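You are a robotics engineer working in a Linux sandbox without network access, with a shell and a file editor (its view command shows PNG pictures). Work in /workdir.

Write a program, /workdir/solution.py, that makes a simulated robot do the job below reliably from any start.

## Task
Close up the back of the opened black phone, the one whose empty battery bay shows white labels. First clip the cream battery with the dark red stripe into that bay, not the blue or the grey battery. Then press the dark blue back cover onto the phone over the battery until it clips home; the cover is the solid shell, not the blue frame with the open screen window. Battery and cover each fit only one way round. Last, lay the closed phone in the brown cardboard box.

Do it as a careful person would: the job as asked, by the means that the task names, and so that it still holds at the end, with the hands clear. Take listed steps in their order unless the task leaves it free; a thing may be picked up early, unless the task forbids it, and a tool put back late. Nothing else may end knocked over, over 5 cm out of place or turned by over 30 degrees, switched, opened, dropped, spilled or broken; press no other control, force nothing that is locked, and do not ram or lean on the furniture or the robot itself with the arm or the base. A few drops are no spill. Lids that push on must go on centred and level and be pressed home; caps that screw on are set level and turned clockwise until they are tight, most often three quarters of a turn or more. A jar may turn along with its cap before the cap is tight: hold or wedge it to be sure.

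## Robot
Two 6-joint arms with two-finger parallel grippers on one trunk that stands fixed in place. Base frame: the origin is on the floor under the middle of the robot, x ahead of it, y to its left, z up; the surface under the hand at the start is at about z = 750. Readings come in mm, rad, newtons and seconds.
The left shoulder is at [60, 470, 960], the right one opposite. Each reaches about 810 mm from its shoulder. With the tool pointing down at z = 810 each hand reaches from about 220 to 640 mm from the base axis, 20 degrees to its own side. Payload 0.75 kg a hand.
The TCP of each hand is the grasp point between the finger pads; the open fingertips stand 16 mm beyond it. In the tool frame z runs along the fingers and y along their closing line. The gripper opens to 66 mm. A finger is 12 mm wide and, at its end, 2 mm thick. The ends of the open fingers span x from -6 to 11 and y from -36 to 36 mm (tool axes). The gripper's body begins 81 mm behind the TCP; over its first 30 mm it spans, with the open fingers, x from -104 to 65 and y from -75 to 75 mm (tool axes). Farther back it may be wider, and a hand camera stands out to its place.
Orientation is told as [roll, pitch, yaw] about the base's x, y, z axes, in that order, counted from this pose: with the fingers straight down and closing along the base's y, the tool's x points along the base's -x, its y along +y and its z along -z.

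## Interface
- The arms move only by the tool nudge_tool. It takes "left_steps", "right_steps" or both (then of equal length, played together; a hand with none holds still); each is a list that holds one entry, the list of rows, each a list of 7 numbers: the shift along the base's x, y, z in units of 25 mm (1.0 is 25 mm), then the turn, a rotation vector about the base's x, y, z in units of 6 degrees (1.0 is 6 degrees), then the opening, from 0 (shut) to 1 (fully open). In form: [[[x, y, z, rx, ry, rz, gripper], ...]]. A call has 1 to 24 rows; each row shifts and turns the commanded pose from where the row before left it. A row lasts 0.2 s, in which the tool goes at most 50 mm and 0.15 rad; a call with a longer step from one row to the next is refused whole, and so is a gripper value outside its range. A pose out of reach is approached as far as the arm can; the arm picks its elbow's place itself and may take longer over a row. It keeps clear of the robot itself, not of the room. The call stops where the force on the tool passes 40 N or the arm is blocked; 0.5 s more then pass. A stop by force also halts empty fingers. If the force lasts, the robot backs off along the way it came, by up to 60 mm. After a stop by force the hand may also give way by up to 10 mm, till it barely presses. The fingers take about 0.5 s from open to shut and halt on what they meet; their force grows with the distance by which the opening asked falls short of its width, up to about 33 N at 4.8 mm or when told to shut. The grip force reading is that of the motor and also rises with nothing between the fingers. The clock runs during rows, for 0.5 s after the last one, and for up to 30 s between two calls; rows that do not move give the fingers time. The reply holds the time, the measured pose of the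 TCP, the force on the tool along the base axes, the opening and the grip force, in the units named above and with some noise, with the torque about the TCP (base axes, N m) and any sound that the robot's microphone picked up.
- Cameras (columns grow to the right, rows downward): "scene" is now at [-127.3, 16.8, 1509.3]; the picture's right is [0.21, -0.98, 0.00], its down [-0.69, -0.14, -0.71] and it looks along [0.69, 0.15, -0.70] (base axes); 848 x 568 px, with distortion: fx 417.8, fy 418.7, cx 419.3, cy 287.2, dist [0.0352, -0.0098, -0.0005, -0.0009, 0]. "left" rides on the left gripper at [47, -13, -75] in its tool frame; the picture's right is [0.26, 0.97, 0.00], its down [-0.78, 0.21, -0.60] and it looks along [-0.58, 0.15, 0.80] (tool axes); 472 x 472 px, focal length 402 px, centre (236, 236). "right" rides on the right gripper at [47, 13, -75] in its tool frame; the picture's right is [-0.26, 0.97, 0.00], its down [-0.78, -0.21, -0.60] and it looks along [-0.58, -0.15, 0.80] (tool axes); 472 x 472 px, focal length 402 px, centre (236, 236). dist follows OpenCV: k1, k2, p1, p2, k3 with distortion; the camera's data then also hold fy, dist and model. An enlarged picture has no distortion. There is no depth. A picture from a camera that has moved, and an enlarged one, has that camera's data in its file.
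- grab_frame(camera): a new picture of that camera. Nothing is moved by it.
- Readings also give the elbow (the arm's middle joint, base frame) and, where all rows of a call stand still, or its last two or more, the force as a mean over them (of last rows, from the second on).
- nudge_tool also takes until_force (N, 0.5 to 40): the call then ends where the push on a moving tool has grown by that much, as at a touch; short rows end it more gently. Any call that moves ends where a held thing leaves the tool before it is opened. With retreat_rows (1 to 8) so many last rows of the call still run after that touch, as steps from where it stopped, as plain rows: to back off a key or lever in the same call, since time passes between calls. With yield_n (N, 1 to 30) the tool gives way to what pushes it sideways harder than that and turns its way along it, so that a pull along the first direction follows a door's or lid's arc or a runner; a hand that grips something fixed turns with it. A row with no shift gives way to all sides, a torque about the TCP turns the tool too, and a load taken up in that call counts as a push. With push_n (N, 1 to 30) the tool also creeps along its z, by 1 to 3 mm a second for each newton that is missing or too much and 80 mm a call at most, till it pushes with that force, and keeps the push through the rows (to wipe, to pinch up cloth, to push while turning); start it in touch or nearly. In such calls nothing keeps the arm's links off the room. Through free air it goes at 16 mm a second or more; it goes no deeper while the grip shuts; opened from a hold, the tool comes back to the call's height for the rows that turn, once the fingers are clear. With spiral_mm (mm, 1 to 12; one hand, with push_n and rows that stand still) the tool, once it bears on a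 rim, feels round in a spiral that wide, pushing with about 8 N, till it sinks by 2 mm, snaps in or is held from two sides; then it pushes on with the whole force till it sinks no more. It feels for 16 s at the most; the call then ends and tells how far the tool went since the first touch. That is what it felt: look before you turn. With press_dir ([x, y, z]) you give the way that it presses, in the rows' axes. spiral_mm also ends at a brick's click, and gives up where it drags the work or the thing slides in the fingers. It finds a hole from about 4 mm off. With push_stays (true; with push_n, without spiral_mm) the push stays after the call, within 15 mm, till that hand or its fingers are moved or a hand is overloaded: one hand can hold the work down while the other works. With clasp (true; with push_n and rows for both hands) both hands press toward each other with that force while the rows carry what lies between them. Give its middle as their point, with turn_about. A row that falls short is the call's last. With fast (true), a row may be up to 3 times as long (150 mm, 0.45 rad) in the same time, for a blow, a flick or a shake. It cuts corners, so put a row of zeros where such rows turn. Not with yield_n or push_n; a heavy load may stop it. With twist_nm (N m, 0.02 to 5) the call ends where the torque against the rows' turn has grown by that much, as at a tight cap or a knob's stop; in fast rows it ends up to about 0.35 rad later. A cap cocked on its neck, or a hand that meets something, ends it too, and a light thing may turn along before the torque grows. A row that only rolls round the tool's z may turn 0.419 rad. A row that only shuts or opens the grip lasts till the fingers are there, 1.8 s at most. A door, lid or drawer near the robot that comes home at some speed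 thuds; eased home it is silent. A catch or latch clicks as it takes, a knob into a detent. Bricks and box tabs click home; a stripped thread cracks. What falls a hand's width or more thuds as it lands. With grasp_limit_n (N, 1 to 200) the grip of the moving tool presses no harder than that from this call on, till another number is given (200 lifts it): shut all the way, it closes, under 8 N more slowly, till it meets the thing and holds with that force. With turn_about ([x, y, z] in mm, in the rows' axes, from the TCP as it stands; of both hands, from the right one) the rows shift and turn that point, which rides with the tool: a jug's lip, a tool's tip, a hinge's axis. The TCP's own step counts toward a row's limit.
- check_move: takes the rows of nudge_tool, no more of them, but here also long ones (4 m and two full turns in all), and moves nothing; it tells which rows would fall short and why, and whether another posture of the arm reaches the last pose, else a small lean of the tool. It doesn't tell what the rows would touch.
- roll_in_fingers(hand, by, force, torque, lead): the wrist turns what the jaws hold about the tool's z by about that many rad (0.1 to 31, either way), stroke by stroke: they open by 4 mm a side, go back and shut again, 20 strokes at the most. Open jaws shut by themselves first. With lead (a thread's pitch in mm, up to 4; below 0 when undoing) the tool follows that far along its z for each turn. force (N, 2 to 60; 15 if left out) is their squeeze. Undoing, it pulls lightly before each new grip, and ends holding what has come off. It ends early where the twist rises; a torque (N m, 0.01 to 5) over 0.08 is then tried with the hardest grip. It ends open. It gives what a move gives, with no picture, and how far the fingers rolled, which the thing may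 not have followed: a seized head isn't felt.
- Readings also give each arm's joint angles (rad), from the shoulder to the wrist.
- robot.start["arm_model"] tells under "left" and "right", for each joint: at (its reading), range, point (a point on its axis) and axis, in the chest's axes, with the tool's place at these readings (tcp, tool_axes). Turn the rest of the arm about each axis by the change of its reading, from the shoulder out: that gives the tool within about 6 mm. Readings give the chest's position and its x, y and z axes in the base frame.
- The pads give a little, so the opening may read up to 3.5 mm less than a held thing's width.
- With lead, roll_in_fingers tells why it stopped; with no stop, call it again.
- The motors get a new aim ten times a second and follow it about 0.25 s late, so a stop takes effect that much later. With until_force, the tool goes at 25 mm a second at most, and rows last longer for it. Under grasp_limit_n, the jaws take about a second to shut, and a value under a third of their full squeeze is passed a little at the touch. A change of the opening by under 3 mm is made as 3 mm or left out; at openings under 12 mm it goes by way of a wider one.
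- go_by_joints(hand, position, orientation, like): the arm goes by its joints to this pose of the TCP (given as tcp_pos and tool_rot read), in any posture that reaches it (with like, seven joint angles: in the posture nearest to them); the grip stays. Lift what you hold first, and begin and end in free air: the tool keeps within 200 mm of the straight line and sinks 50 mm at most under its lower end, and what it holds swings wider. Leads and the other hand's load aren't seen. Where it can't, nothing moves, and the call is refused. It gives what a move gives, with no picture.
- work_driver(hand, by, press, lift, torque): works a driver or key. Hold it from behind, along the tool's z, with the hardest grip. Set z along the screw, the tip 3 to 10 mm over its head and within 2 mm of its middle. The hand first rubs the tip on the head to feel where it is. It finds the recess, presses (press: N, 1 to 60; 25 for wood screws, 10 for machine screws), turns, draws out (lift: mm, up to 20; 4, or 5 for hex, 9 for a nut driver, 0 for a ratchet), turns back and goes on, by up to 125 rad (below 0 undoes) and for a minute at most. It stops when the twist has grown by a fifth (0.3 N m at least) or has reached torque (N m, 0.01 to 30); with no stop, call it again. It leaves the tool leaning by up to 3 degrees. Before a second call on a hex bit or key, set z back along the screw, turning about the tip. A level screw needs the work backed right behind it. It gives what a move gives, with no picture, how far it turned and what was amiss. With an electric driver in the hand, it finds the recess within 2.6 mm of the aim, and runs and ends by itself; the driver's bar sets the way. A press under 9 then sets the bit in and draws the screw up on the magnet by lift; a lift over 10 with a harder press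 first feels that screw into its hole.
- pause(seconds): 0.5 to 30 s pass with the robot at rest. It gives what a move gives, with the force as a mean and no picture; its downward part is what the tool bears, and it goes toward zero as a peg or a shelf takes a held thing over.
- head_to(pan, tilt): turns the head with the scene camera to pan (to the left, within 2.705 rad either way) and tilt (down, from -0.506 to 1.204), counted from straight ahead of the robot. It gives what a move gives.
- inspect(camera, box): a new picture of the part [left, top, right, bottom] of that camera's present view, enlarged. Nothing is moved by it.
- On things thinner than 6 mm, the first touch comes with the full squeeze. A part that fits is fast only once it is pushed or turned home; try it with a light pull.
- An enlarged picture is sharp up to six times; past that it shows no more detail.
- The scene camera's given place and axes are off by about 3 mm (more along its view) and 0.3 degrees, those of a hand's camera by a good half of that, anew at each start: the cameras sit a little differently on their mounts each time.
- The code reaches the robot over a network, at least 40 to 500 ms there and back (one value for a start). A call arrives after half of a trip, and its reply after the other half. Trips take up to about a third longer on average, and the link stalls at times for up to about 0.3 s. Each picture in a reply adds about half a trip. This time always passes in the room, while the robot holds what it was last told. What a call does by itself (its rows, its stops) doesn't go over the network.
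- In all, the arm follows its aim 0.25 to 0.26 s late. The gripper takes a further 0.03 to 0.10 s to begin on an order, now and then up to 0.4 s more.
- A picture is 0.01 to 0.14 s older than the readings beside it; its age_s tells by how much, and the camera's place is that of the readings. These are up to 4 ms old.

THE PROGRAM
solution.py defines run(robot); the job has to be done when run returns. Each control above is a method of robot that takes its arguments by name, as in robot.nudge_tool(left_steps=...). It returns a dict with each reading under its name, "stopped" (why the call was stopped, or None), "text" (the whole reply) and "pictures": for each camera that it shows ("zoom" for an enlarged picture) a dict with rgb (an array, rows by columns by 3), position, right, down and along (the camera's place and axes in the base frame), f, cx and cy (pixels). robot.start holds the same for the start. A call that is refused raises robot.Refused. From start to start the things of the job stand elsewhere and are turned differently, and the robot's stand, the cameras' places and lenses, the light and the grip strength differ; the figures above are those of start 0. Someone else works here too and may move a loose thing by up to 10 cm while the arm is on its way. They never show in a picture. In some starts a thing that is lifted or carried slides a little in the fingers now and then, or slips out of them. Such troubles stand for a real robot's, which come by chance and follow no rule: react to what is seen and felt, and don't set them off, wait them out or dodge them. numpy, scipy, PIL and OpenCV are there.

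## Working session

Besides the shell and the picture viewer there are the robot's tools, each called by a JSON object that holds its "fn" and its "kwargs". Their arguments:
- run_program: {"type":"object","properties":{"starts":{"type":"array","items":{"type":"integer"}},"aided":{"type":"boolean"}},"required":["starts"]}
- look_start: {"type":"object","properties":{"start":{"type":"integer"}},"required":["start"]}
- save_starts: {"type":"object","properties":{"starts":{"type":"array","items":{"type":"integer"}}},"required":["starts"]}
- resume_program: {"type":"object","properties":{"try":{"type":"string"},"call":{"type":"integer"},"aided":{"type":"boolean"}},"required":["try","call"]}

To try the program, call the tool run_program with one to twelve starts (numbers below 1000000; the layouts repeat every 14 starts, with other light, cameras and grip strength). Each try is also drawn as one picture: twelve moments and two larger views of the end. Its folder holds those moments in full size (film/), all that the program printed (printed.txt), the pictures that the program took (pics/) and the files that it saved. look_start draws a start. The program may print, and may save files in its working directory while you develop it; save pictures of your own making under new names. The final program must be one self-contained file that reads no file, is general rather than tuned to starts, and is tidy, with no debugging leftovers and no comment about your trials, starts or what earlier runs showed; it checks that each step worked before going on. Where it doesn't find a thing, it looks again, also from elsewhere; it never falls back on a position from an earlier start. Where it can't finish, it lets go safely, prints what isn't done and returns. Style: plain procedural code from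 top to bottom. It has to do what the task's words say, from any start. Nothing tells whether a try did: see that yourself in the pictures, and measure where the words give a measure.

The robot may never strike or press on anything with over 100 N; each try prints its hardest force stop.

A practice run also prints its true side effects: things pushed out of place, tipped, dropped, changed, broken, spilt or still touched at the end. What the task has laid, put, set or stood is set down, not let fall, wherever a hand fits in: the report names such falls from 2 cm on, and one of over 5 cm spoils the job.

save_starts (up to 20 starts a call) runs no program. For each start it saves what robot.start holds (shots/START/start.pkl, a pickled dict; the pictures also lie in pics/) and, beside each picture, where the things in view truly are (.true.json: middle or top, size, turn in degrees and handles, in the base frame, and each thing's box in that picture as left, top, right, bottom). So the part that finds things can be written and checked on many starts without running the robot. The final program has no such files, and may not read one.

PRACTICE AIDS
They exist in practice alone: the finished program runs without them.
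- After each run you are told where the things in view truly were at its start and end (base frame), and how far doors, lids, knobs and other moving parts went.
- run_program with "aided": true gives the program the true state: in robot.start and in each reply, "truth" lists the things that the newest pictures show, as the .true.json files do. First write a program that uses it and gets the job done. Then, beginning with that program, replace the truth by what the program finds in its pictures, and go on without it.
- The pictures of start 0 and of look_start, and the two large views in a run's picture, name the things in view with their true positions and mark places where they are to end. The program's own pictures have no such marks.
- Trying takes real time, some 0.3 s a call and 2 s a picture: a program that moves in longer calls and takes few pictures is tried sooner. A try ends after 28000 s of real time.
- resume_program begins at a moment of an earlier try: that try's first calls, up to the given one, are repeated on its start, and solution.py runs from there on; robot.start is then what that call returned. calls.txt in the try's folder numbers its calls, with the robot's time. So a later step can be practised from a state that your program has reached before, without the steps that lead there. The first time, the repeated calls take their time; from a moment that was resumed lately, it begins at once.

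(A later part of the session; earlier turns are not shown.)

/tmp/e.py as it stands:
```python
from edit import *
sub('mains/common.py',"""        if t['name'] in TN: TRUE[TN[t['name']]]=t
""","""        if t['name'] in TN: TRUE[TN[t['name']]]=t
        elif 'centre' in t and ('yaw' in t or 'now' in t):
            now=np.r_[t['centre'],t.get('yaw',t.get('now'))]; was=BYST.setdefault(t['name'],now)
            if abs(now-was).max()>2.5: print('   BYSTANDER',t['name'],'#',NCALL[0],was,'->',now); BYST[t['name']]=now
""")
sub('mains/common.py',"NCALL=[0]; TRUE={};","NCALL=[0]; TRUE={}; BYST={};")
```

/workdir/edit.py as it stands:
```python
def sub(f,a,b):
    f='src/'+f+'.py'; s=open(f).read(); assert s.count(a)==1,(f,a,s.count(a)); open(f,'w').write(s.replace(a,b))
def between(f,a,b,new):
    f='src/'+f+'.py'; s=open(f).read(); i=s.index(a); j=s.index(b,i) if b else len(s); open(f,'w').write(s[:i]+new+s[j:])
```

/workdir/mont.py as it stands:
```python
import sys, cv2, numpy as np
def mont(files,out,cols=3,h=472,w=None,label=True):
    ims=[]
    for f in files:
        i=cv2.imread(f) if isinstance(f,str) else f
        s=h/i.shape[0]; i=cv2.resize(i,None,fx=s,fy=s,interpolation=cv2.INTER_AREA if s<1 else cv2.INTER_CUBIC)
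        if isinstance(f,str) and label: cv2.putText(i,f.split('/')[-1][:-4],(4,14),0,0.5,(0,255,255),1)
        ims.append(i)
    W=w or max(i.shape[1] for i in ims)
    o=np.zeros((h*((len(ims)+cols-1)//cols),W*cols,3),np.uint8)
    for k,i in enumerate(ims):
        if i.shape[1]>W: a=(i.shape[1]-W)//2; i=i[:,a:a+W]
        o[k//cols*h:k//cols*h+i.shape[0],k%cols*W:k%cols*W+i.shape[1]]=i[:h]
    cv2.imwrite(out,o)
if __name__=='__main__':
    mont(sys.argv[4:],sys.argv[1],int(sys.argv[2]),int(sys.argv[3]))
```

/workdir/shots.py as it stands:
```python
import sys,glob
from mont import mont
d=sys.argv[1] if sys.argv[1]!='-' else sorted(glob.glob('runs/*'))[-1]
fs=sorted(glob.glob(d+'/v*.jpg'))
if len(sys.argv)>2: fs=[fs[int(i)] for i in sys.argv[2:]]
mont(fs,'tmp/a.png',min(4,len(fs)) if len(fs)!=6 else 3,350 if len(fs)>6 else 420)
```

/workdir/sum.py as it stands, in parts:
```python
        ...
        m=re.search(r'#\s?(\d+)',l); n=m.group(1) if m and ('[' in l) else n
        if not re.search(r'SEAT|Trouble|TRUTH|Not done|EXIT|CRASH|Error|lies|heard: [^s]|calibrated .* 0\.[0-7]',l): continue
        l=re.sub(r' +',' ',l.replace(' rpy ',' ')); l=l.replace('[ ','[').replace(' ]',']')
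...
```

```bash
cd /workdir && sed -i "s#f='src/'+f+'.py'; s=open(f).read(); assert s.count(a)==1#f=f if '/' in f else 'src/'+f+'.py'; s=open(f).read(); assert s.count(a)==1#" edit.py && PYTHONPATH=. python3 /tmp/e.py && sed -i "s/SEAT|Trouble/SEAT|BYSTANDER|Trouble/" sum.py; grep -E "^(22[4-9]|2[3-6][0-9]) " runs/045_start33/trace.txt | cut -c1-100; python3 - <<'E'
import cv2,numpy as np
ims=[cv2.imread(f'/workdir/runs/045_start33/v{i:03d}.jpg') for i in (70,81,86,94,95)]
print([i.shape for i in ims])
out=[]
for im in ims:
    h,w=im.shape[:2]
    c=im[int(h*.28):int(h*.68),int(w*.2):int(w*.6)]
    out.append(cv2.resize(c,None,fx=1.2,fy=1.2))
cv2.imwrite('/workdir/tmp/a.png',np.hstack(out))
E
```

```text
224 l n13 q[0.641, -0.349, 2.251, 1.243] p[250, 329, 965] F[10, -9, 1] o58.7 
226 l n2 q[0.637, -0.354, 2.255, 1.243] p[249, 330, 965] F[5, -3, -2] o65.9 
227 l n14 q[1.049, 0.318, 1.82, 1.009] p[261, 121, 866] F[-6, 11, 1] o65.9 
229 l n2 q[1.051, 0.319, 1.815, 1.011] p[261, 120, 866] F[-2, 6, 1] o65.9 
230 l n17 q[0.955, 0.365, 1.822, 0.995] p[285, 140, 846] F[-8, 10, 2] o65.9 
232 l n2 q[0.955, 0.367, 1.819, 0.995] p[286, 139, 846] F[-6, 9, 2] o13.7 
233 l n10 q[0.913, 0.291, 2.091, 0.747] p[272, 189, 813] F[7, -12, -6] o13.7 
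234 l n5 q[0.934, 0.384, 2.072, 0.675] p[270, 179, 784] F[-6, 10, 5] o13.7 
235 l n16 q[0.958, 0.485, 1.89, 0.764] p[287, 140, 782] F[-7, 11, 4] o13.7 
236 l n5 q[0.962, 0.435, 1.869, 0.843] p[287, 138, 806] F[-1, 2, -10] o13.7 
237 l n4 q[0.962, 0.332, 1.824, 0.993] p[288, 138, 859] F[0, 0, -9] o13.7 
238 l n13 q[0.646, -0.351, 2.246, 1.248] p[250, 329, 967] F[9, -8, 0] o13.7 
240 l n2 q[0.646, -0.354, 2.25, 1.25] p[249, 330, 966] F[8, -7, -1] o65.5 
241 l n9 q[0.976, 0.278, 1.972, 0.89] p[265, 158, 844] F[-6, 11, 2] o65.5 
243 l n2 q[0.977, 0.279, 1.967, 0.89] p[266, 156, 844] F[-4, 8, 2] o65.5 
244 l n21 q[0.976, 0.379, 1.883, 0.89] p[287, 146, 826] F[-7, 10, 3] o65.5 
246 l n8 q[0.974, 0.407, 1.986, 0.726] p[280, 158, 792] F[2, -3, 5] o65.5 
248 l n5 q[0.984, 0.452, 1.963, 0.688] p[282, 147, 780] F[-3, 6, 5] o65.5 
250 l n3 q[0.984, 0.476, 1.962, 0.66] p[283, 146, 770] F[-3, 5, 6] o65.5 
252 l n2 q[0.984, 0.478, 1.962, 0.661] p[282, 146, 770] F[-6, 10, 4] o50.8 
253 l n4 q[0.984, 0.443, 1.958, 0.709] p[281, 147, 785] F[-1, 0, -9] o50.8 
255 l n12 q[0.916, 0.26, 2.253, 0.62] p[247, 219, 792] F[1, -3, 7] o50.8 
256 l n6 q[0.929, 0.34, 2.222, 0.571] p[251, 210, 772] F[-6, 9, 5] o50.8 
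257 l n5 q[0.93, 0.346, 2.218, 0.571] p[251, 210, 771] F[-6, 8, 5] o50.8 
258 l n5 q[0.93, 0.347, 2.218, 0.569] p[251, 210, 770] F[2, -2, 7] o50.8 
259 l n5 q[0.932, 0.351, 2.218, 0.567] p[251, 210, 769] F[-5, 7, 10] o50.8 
260 l n5 q[0.932, 0.351, 2.218, 0.567] p[251, 210, 769] F[2, -4, 13] o50.8 
261 l n3 q[0.932, 0.351, 2.217, 0.572] p[251, 211, 769] F[1, -2, 0] o50.8 
262 l n2 q[0.932, 0.351, 2.217, 0.574] p[250, 211, 770] F[-1, 1, -1] o62.6 
263 l n4 q[0.932, 0.288, 2.208, 0.658] p[250, 212, 792] F[0, 1, -11] o62.6 
264 l n5 q[0.932, 0.117, 2.143, 0.888] p[252, 209, 861] F[0, -1, -11] o62.6 
265 l n23 q[0.607, -0.326, 2.251, 1.258] p[247, 330, 960] F[5, -5, -5] o62.6 
268 l n2 q[0.607, -0.328, 2.25, 1.26] p[247, 330, 961] F[4, -5, -4] o62.6 
269 l n17 q[1.058, 0.414, 1.791, 0.834] p[285, 94, 835] F[-6, 13, 2] o62.6 
[(572, 848, 3), (572, 848, 3), (572, 848, 3), (572, 848, 3), (572, 848, 3)]
```

View /workdir/tmp/a.png

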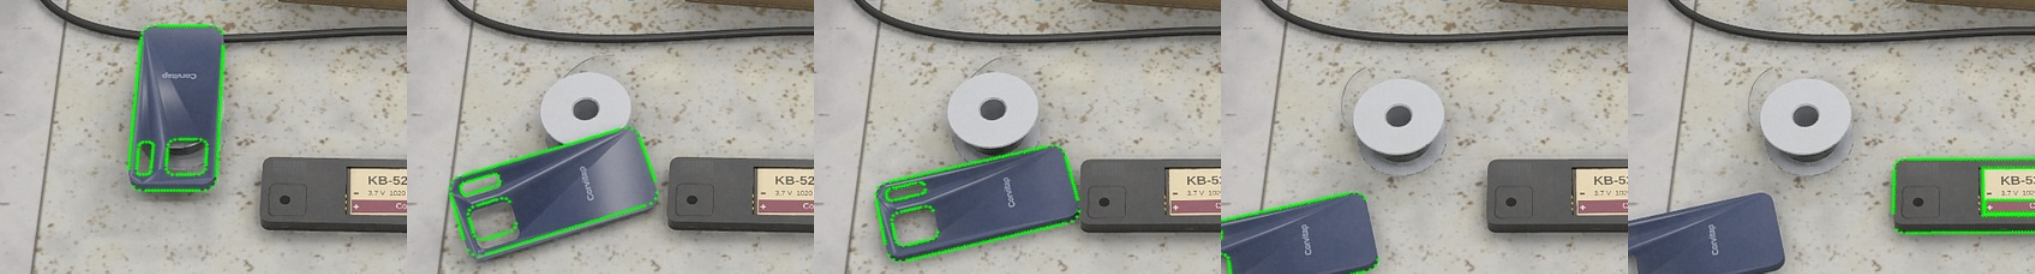

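```bash
cd /workdir && sed -n '/#66 battery/,/#109 battery/p' runs/045_start33/out.txt | cut -c1-135 | grep -v TRUTH; grep -E "^(6[7-9]|7[0-9]) " runs/045_start33/trace.txt | cut -c1-100; echo; grep -B22 -A3 "SEAT battery" runs/045_start35/out.txt | cut -c1-135 | head -40
```

```text
  [22] #66 battery [299.6 -85.2 764.3] rpy [  7.6  11.3 -59.3] body:0.99 cap:1.00 stripe:1.00 TRUE [298, -85] top 770 yaw -61 tilt 14
  [23] #66 plain phone [300.1 -13.2 760.7] rpy [  0.2  -0.1 -89.5] body:1.00 
   lay out battery right [ 265. -215.  755.] [ 9.5  0.  13.6]
  [24] #69 battery [298.5 -85.9 763.8] rpy [  7.5   8.1 -59.9] body:0.99 cap:1.00 stripe:0.91 
  [25] #71 battery [297.5 -85.5 764.4] rpy [  6.9  10.6 -59.3] body:0.96 cap:1.00 stripe:1.00 
  [26] #73 battery [297.2 -85.7 764.1] rpy [  6.8  10.7 -59.2] body:1.00 cap:1.00 stripe:1.00 
  [27] #75 battery [296.7 -85.4 763.9] rpy [  6.7  11.  -59.2] body:1.00 cap:1.00 stripe:0.95 
   miss [ 0.3  0.3 -0.8]
Trouble while trying to clip the battery into the phone: the fingers missed the battery
KEPT trouble call 78
  [28] #81 battery [280.8 -93.1 773.6] rpy [  4.1   9.6 -70.5] body:0.93 cap:1.00 stripe:1.00 
  [29] #84 battery [275.3 -95.4 762.6] rpy [  5.2   9.9 -69.4] body:1.00 cap:1.00 stripe:1.00 TRUE [274, -95] top 767 yaw -71 tilt 11
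  [30] #84 plain phone [300.  -11.9 761.2] rpy [  0.2  -0.  -91.9] body:1.00 
   lay out battery right [ 265. -215.  755.] [ 3.2  0.  13.6]
  [31] #87 battery [274.5 -95.6 763.3] rpy [  2.5   9.4 -69.2] body:1.00 stripe:0.89 
  [32] #89 battery [273.4 -95.1 762.5] rpy [  2.4   8.9 -69. ] body:0.98 stripe:0.91 
  [33] #91 battery [273.1 -94.6 762.4] rpy [  2.9   8.9 -69. ] body:0.97 cap:1.00 stripe:0.91 
  [34] #93 battery [272.9 -94.6 762.6] rpy [  3.    8.7 -69. ] body:0.97 cap:1.00 stripe:0.91 
   miss [-0.8 -0.1 -1.1]
  [35] #96 battery [273.4 -94.9 762.7] rpy [  2.4   8.9 -69.1] body:0.97 stripe:0.91 
  [36] #98 battery [273.2 -94.6 762.7] rpy [  2.9   8.9 -69. ] body:0.97 cap:1.00 stripe:0.91 
  [37] #100 battery [272.9 -94.6 762.5] rpy [  3.1   8.7 -69. ] body:0.96 cap:1.00 stripe:0.91 
   miss [-0.5 -1.  -0.2]
   # 102 188.4 stopped in row 4 (right hand): the held thing left the tool; the commanded pose is now the measured one ['stopped in row
Trouble while trying to clip the battery into the phone: the right arm was stopped: stopped in row 4 (right hand): the held thing left 
KEPT trouble call 103
  [38] #106 battery [271.  -92.8 781.6] rpy [ 16.    0.4 -68.1] body:1.00 cap:1.00 stripe:0.95 
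  [39] #109 battery [270.  -96.5 763.8] rpy [ 20.3  -3.4 -68.7] body:1.00 cap:1.00 stripe:1.00 TRUE [269, -96] top 767 yaw -68 tilt 20
67 r n2 q[0.969, 0.368, 1.799, 0.988] p[289, -131, 850] F[-7, -13, 1] o49.0 
68 r n16 q[0.869, 0.335, 1.957, 0.698] p[301, -132, 832] F[9, 12, -4] o49.0 
70 r n10 q[0.941, 0.456, 1.901, 0.618] p[300, -111, 795] F[-7, -11, 4] o49.0 
72 r n5 q[0.929, 0.496, 1.876, 0.604] p[302, -103, 785] F[-9, -10, 4] o49.0 
74 r n4 q[0.935, 0.531, 1.855, 0.592] p[302, -97, 776] F[-7, -11, 5] o49.0 
76 r n2 q[0.935, 0.531, 1.85, 0.59] p[303, -95, 776] F[-7, -12, 5] o0.0 
77 r n2 q[0.935, 0.532, 1.845, 0.599] p[303, -94, 777] F[-9, -10, 4] o48.6 
79 r n6 q[0.935, 0.358, 1.796, 0.817] p[304, -94, 860] F[0, -1, -10] o48.6 

  [174] #597 phone [301.7   4.9 754.5] rpy [  0.1  -0.  -89.8] bay:0.90 body:1.00 label:1.00 plates:1.00 
  [175] #602 battery [ 277.4 -189.5  755.7] rpy [ 0.2 -0.2 16.5] body:0.98 cap:1.00 stripe:0.70 
  [176] #604 battery [ 276.  -189.6  753.4] rpy [-0.4 -2.1 16.4] body:1.00 cap:1.00 stripe:1.00 
  [177] #606 battery [ 275.3 -189.5  753.6] rpy [-0.6 -2.2 16.4] body:1.00 cap:1.00 stripe:1.00 
  [178] #608 battery [ 275.4 -189.5  753.7] rpy [-0.9 -1.9 16.5] body:1.00 cap:1.00 stripe:1.00 
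   miss [ 0.3 -0.7 -0.7]
  [179] #611 battery [ 276.2 -186.4  770.4] rpy [-0.4 -2.3 16.5] body:0.98 cap:1.00 stripe:1.00 
  [180] #614 battery [294.7 -32.1 784.1] rpy [-10.5 -13.5 -89.2] body:0.98 cap:1.00 stripe:1.00 
  [181] #615 phone [301.9   5.1 754.3] rpy [  0.1   0.1 -89.8] bay:1.00 body:1.00 
   moved [ 0.  -0.3 -0.4] rpy [-0.   0.1  0. ]
  [182] #617 battery [298.9 -22.8 781.5] rpy [ -9.6 -10.8 -90.2] body:1.00 cap:1.00 stripe:1.00 
  [183] #618 plain phone [302.1   4.8 754.6] rpy [  0.1  -0.  -89.8] body:1.00 
   moved [0.1 0.4 0.2] rpy [0. 0. 0.]
  [184] #620 battery [299.3 -22.  774. ] rpy [ -9.9 -11.2 -90.2] body:1.00 cap:1.00 stripe:1.00 
  [185] #621 plain phone [302.    4.8 754.5] rpy [  0.1  -0.  -89.8] body:1.00 
   moved [0.1 0.3 0. ] rpy [0.1 0.  0. ]
   off plan [-0.1  0.2 -0.8] rpy [-0.2  0.   0. ][ -8.1 -15.8   4. ]
   off plan [ 0.3 -1.3  0.9] rpy [ 0.  -0.2  0.2][-3.3 -4.   3.4]
   off plan [-1.6  0.6  4.2] rpy [ 0.4  0.7 -0. ][-2.4 -4.6  6.1]
KEPT battery_tucked call 626
  [186] #628 battery [303.8 -11.3 760.6] rpy [  0.8   3.8 -89.2] body:1.00 cap:1.00 stripe:0.91 
  [187] #628 plain phone [303.6   6.4 755.6] rpy [  0.2  -0.3 -88.8] body:1.00 
   SEAT battery [-4.2 -0.1  5.1] rpy [ 0.6  4.1 -0.4] true [-6.  1.  5.] yaw -0 tilt 7
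   lay out battery right [ 275. -195.  755.] [-3.2  0.  13.6]
  [188] #632 battery [304.6 -11.6 761.3] rpy [  1.1   3.5 -89.4] body:0.94 cap:1.00 stripe:0.91 
  [189] #634 battery [304.  -11.5 760.4] rpy [  0.7   4.  -89.2] body:1.00 cap:1.00 stripe:0.91 
```

```bash
cd /workdir && python3 shots.py runs/045_start33 22 24 25 26 27 29 34 36
```

```text
(no output)
```

View /workdir/tmp/a.png

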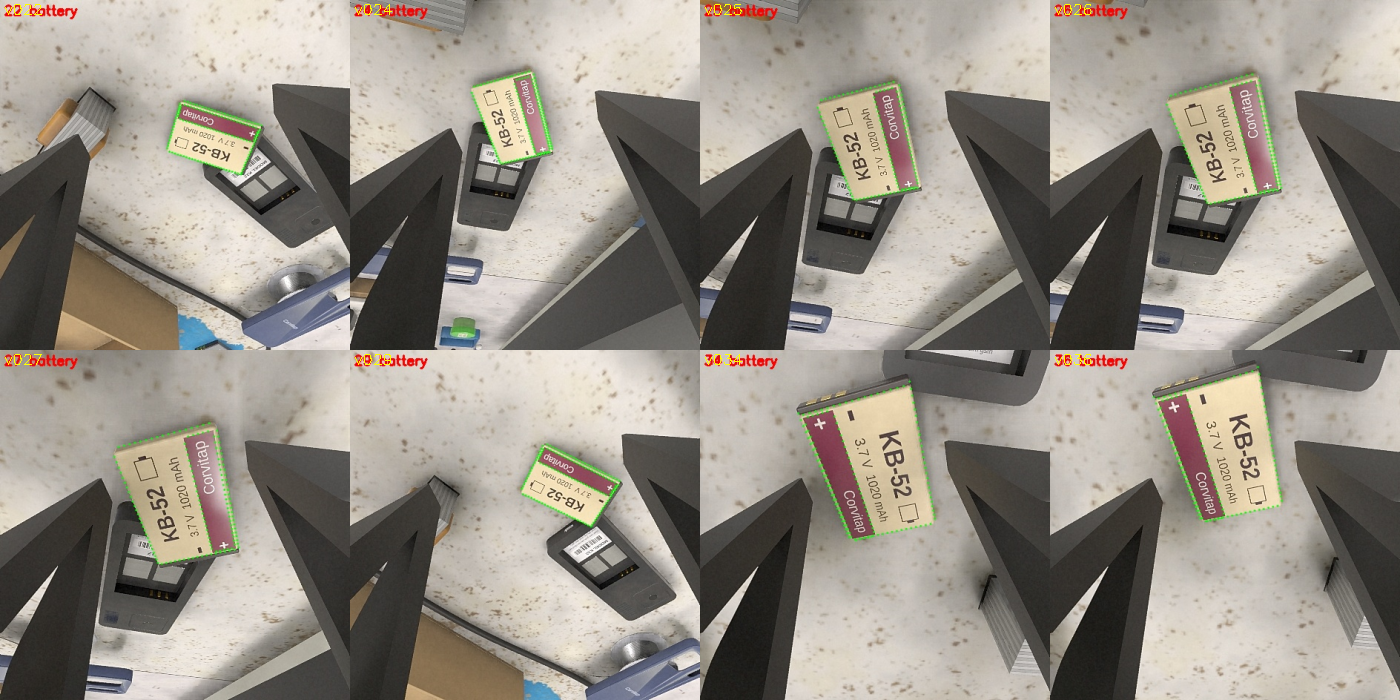

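```bash
cd /workdir && grep -E "^(61[2-9]|62[0-7]) " runs/045_start35/trace.txt | cut -c1-100; echo; for d in runs/03[6-9]* runs/04[0-5]*; do grep -A3 -E "off plan" $d/out.txt 2>/dev/null | grep -E "off plan|battery_tucked|cover_tucked" | sed -E 's/ *off plan (\[[^]]*\]).*/\1/' | tr -s ' ' | tr '\n' ' ' | sed -E 's/KEPT (b|c)[a-z_]* call [0-9]* /\1\n/g' | sed "s#^#${d:5} #" | grep " b$"; done | cut -c1-100
```

```text
612 r n24 q[1.061, 0.895, 1.033, 1.499] p[296, -34, 804] F[-8, -14, 3] o32.9 
613 r n2 q[1.063, 0.942, 0.967, 1.529] p[298, -27, 797] F[-11, -22, 1] o32.9 
616 r n3 q[1.061, 0.944, 0.965, 1.48] p[301, -18, 794] F[0, 0, 3] o32.9 
619 r n3 q[1.059, 0.969, 0.946, 1.485] p[302, -18, 787] F[-12, -20, 2] o32.9 
622 r n5 q[1.061, 1.004, 0.913, 1.48] p[303, -13, 776] F[-8, -16, 4] o32.9 
623 r n8 q[1.058, 1.011, 0.894, 1.494] p[306, -13, 778] F[-3, -4, 3] o32.9 
624 r n13 q[1.059, 1.026, 0.852, 1.506] p[308, -6, 780] F[-2, -5, 6] o32.9 
625 r n2 q[1.059, 1.025, 0.852, 1.506] p[308, -6, 781] F[-2, -3, 0] o44.9 
626 r n5 q[1.061, 1.009, 0.819, 1.571] p[307, -6, 801] F[-2, -2, -8] o44.9 
627 r n15 q[1.07, 0.716, 1.361, 1.065] p[302, -27, 802] F[10, 17, -5] o44.9 

038_start21 [-0.1 0.2 0.2] [-0.8 0.7 -0.7] [ 1.5 -0.1 -0.8] b
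038_start22 [ 0.8 -0.3 0.6] [-1.5 0.3 -0.6] [-0.5 0.5 -0.5] b
038_start23 [-1.1 -1.2 -0.3] [-1.7 -0.8 0.2] [-2.5 -0.7 -0.3] b
038_start24 [ 0.7 -0.2 -0.3] [-0.1 0.2 -0.2] [ 0.2 0.5 -0.6] b
038_start25 [-0.7 0.3 -0.1] [-0.7 0.1 0.1] [-0.6 0.9 -0.2] b
038_start26 [-0.2 0.4 -0.4] [ 0.5 0.9 -0.8] [ 0.8 0.8 -0.6] b
038_start27 [ 0. -0.6 0.2] [-1.4 -0.9 -0. ] [-1.2 -0.3 -0.5] b
038_start28 [ 0.4 -0. 0.3] [-1.1 1.6 -0.1] [-0.4 1.8 0.1] b
042_start12 [1.1 0.8 0. ] [-0.1 1.2 -1. ] [-0. 1.3 0.4] b
043_start13 [ 1.1 -0. -1.2] [-2.1 1.3 -0.6] [-1.3 1.5 0.1] b
043_start7 [ 0.5 -0.4 -1.2] [-0.7 -1.4 -1.2] [ 1.3 0.3 -1.5] b
045_start33 [-0. -0.1 -0.2] [-1.8 -1.3 -0.4] [-1.5 0.2 -0.4] b
045_start35 [-0.1 0.2 -0.8] [ 0.3 -1.3 0.9] [-1.6 0.6 4.2] b
```

```bash
cd /workdir && f=runs/038_start21/solution.py; sed -n '/^WORK_PLACE/,/^def turn_face_up/p' $f | head -42; sed -n '/^def at_work_place/,/^def seat/p' $f | head -30; grep -n "offset\b.*gap_between" -A3 $f | head; for d in runs/038*; do grep -m1 "lay out phone" $d/out.txt; done; cat mock.py | head -70
```

```text
WORK_PLACE = shift(280, -30, BENCH) @ turn(z=-90)
BOX_DEPTH = 6.5
# fits: 1 goes into the phone, -1 goes over it. tilt: roll and pitch while a corner is tucked in, with dip to go.
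PARTS = {
    "battery": {"phone": "phone", "home": BATTERY_HOME, "fits": 1, "hand": "right", "turned": True,
                "depth": 2.8, "tolerance": (3, 2.5, 0.9), "tilt": (10, 11), "dip": 1.3,
                "stops": ((-14, -8, 30), (-9, -5.5, 18), (-6, -4, 10)),
                "strokes": ((-3, -3, 0), (-3, 1.5, 0), (1.5, 1.5, 0)),
                "aside": shift(275, -165, BENCH) @ turn(z=-60)},
    "cover": {"phone": "loaded phone", "home": COVER_HOME, "fits": -1, "hand": "left", "turned": False,
              "depth": 5.0, "tolerance": (4, 3, 1.3), "tilt": (8, 3.2), "dip": 0.8,
              "stops": ((-100, -18, 32), (-40, -13, 19), (-9, -7, 11)),
              "strokes": ((-4.5, -4, 0), (4, -4, 0), (4.5, 3, 0), (7.5, 3.5, 0)),
              "aside": shift(270, 170, BENCH) @ turn(z=-75)},
}


def room_at(name, place):
    """How much room a thing and the open fingers round it would have at place."""
    points = np.vstack([outline(name), apply(grip_at(0, 6), gripper_points(FULL_OPEN))])
    return clearance(apply(place, points), bodies_but(name.split()[-1]))


def free_place(name):
    """A place on the bench with room round it, near the one that suits the thing best."""
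    best = shift(z=size_of(name)[2]) @ (PARTS[name]["aside"] if name in PARTS else WORK_PLACE)
    ys = range(-50, 91, 5) if name == "cover" else range(-40, 31, 5)
    places = [shift(x, y) @ best for x in range(-10, 31, 5) for y in ys]
    return max(places, key=lambda place: min(room_at(name, place), 25) - 0.2 * norm(place[:3, 3] - best[:3, 3]))


def put_in_free_place(name, pose):
    """Move a thing to where both the hands and the head camera get at it well; gives its new pose."""
    place = free_place(name)
    part = PARTS.get(name, {"depth": 6, "hand": "right", "tolerance": (5, 3, 2)})
    choice = choose_grip(name, pose, place, part["depth"], (part["hand"], other(part["hand"])), (False, True))
    if not choice:
        drag_clear(name, pose)
        raise Trouble(f"the {name} left no room for the fingers")
    hand, grip = choice
    log("lay out", name, hand, place[:3, 3], grip[:3, 3])
    pick_up(hand, name, pose, grip, part["tolerance"])
   lay out phone right [270.  -30.  760.5] [-3.2  0.  10.4]
   lay out phone right [280.  -30.  760.5] [-3.2  0.  10.4]
   lay out phone right [270.  -10.  760.5] [-3.2  0.  10.4]
   lay out phone right [270.  -15.  760.5] [-3.2  0.  10.4]
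   lay out phone right [280.  -30.  760.5] [-3.2  0.  10.4]
   lay out phone right [270.  -30.  760.5] [-3.2  0.  10.4]
   lay out phone right [270.    0.  760.5] [-42.    0.   10.4]
   lay out phone right [275.  -30.  760.5] [ 3.2  0.  10.4]
"""python3 mock.py layout [thing x y yaw roll pitch]  : offline smoke test of solution logic with perfect vision"""
import sys,glob,json,pickle,types,numpy as np,time
src=''.join(open(f).read() for f in sorted(glob.glob('/workdir/src/[a-z]_*.py')))
def trial(layout,over=None,verbose=False):
    G={}; exec(src,G); g=types.SimpleNamespace(**G); shift,turn,inv,norm=g.shift,g.turn,g.inv,g.norm
    start=pickle.load(open(f'shots/{layout}/start.pkl','rb')); T={}
    for f in glob.glob(f'shots/{layout}/pics/*.true.json'):
        j=json.load(open(f))
        for t in (j if isinstance(j,list) else j.get('things',j.get('truth'))):
            if 'centre' in t: T[t['name']]=t
    T.setdefault('box for repaired phones',{'centre':[581,-29,780],'yaw':102})
    P={k:shift(*T[n]['centre'][:2],z)@turn(z=T[n]['yaw']-90) for k,n,z in (('phone','opened keypad phone',760.5),('battery','cream phone battery',790),('cover','phone back cover',784),('box','box for repaired phones',810))}
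    S={'held':None,'clip':set(),'calls':0,'minelbow':9,'log':[]}
    def key(name): return 'cover' if name=='closed phone' else name.split()[-1]
    class R:
        class Refused(Exception): pass
        def __init__(s):
            s.start=start; s.q={h:np.array(start[h+'_joint angles'])[g.JOINTS] for h in g.HANDS}; s.c={h:s.q[h].copy() for h in g.HANDS}; s.o={h:66. for h in g.HANDS}
        def tool(s,h): return g.forward(h,s.q[h])[0]
        def rep(s,**k):
            r={'stopped':None,**k}; S['calls']+=1
            for h in g.HANDS:
                t=s.tool(h); r[h+'_tcp_pos']=t[:3,3]; r[h+'_tool_rot']=g.Rotation.from_matrix((t@g.DOWN)[:3,:3]).as_euler('xyz'); r[h+'_opening']=s.o[h]
                r[h+'_joint angles']=np.insert(s.q[h],2,0); r[h+'_contact_force']=[0,0,30.]; r[h+'_elbow']=[140,400*g.SIDE[h],1240]
            return r
        def pic(s,c):
            p=dict(start['pictures'][c])
            if c!='scene':
                m=s.tool(c)@g.arms[c]['given mount']; p.update(position=m[:3,3],right=m[:3,0],down=m[:3,1],along=m[:3,2])
            return p
        def grab_frame(s,camera): return s.rep(pictures={camera:s.pic(camera)})
        def inspect(s,camera,box): return s.rep(pictures={'zoom':s.pic('scene')})
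        def head_to(s,**k): return s.rep()
        def nudge_tool(s,**k):
            h='left' if 'left_steps' in k else 'right'; heard=''
            for row in k[h+'_steps'][0]:
                assert norm(row[:3])<=2.001 and norm(row[3:6])*np.pi/30<=0.1501 and 0<=row[6]<=1,row
                c=g.forward(h,s.c[h])[0]; c=g.placed(c[:3,3]+25*np.array(row[:3]),g.turn(*6*np.array(row[3:6]))@c)
                q=g.solve(h,c,s.c[h]); assert q is not None,'IK'
                s.c[h]=q; w=g.friction(h,q); s.q[h]=np.clip(s.q[h],q-w,q+w); t=s.tool(h); S['minelbow']=min(S['minelbow'],s.q[h][2])
                if S['held'] and S['held'][0]==h:
                    for n,rel in S['held'][1].items(): P[n]=t@rel
                    if 'cover' in S['clip'] and P['cover'][0,3]>440 and g.lowest('closed phone',P['cover'])<752:
                        new=g.level(P['cover'])@inv(P['cover'])
                        for n in S['held'][1]: P[n]=new@P[n]; S['held'][1][n]=inv(t)@P[n]
                    if row[6]>0:
                        n=S['held'][2]; new=g.level(P[n])
                        if n!='phone' and 'cover' not in S['clip'] and norm((P['phone']@g.PARTS[n]['home']-new)[:2,3])<10: new=P['phone']@g.PARTS[n]['home']
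                        else: new[2,3]=750+(12 if 'cover' in S['clip'] else g.size_of(n)[2])
                        d=new@inv(P[n])
                        for m in S['held'][1]: P[m]=d@P[m]
                        S['held']=None
                    else: continue
                s.o[h]=66*row[6]
                if row[6]==0 and g.arms[h]['load']:
                    n=key(g.arms[h]['load']); group={n}|(S['clip']|{'phone'} if n=='phone' or n in S['clip'] else set())
                    S['held']=(h,{m:inv(t)@P[m] for m in group},n); s.o[h]=g.arms[h]['width']-1
                for n in ('battery','cover'):
                    if abs(s.o[h]-14)<1 and n not in S['clip'] and norm((P['phone']@g.PARTS[n]['home']-P[n])[:3,3])<1 and norm(t[:3,3]-P[n][:3,3])<21: S['clip'].add(n); heard='snap'
            return s.rep(heard=heard)
    def spot(v,n,area):
        if over and n==over[0] and not S.get('done') and 'box end 1' in g.world['bodies']:
            S['done']=1; p=shift(*over[1:3],0)@turn(z=over[3])@turn(y=over[5])@turn(x=over[4]); P[n]=shift(z=750-g.lowest(n,p))@p
            P['phone'],old=shift(297,-10,760.5)@turn(z=-90),P['phone']; g.remember('phone',P['phone'])
            if 'battery' in S['clip']: P['battery']=P['phone']@inv(old)@P['battery']
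        p=P[key(n)]
        if n=='battery' and g.tilt_of(p)>40: return None
        return p.copy() if np.all(abs(p[:2,3]-area[0])<area[1]) else None
    def shove(h,st,stride):
        _shove(h,st,stride); n=over[0]; P[n]=g.level(shift(*stride)@P[n]); P[n][2,3]=750+g.size_of(n)[2]
```

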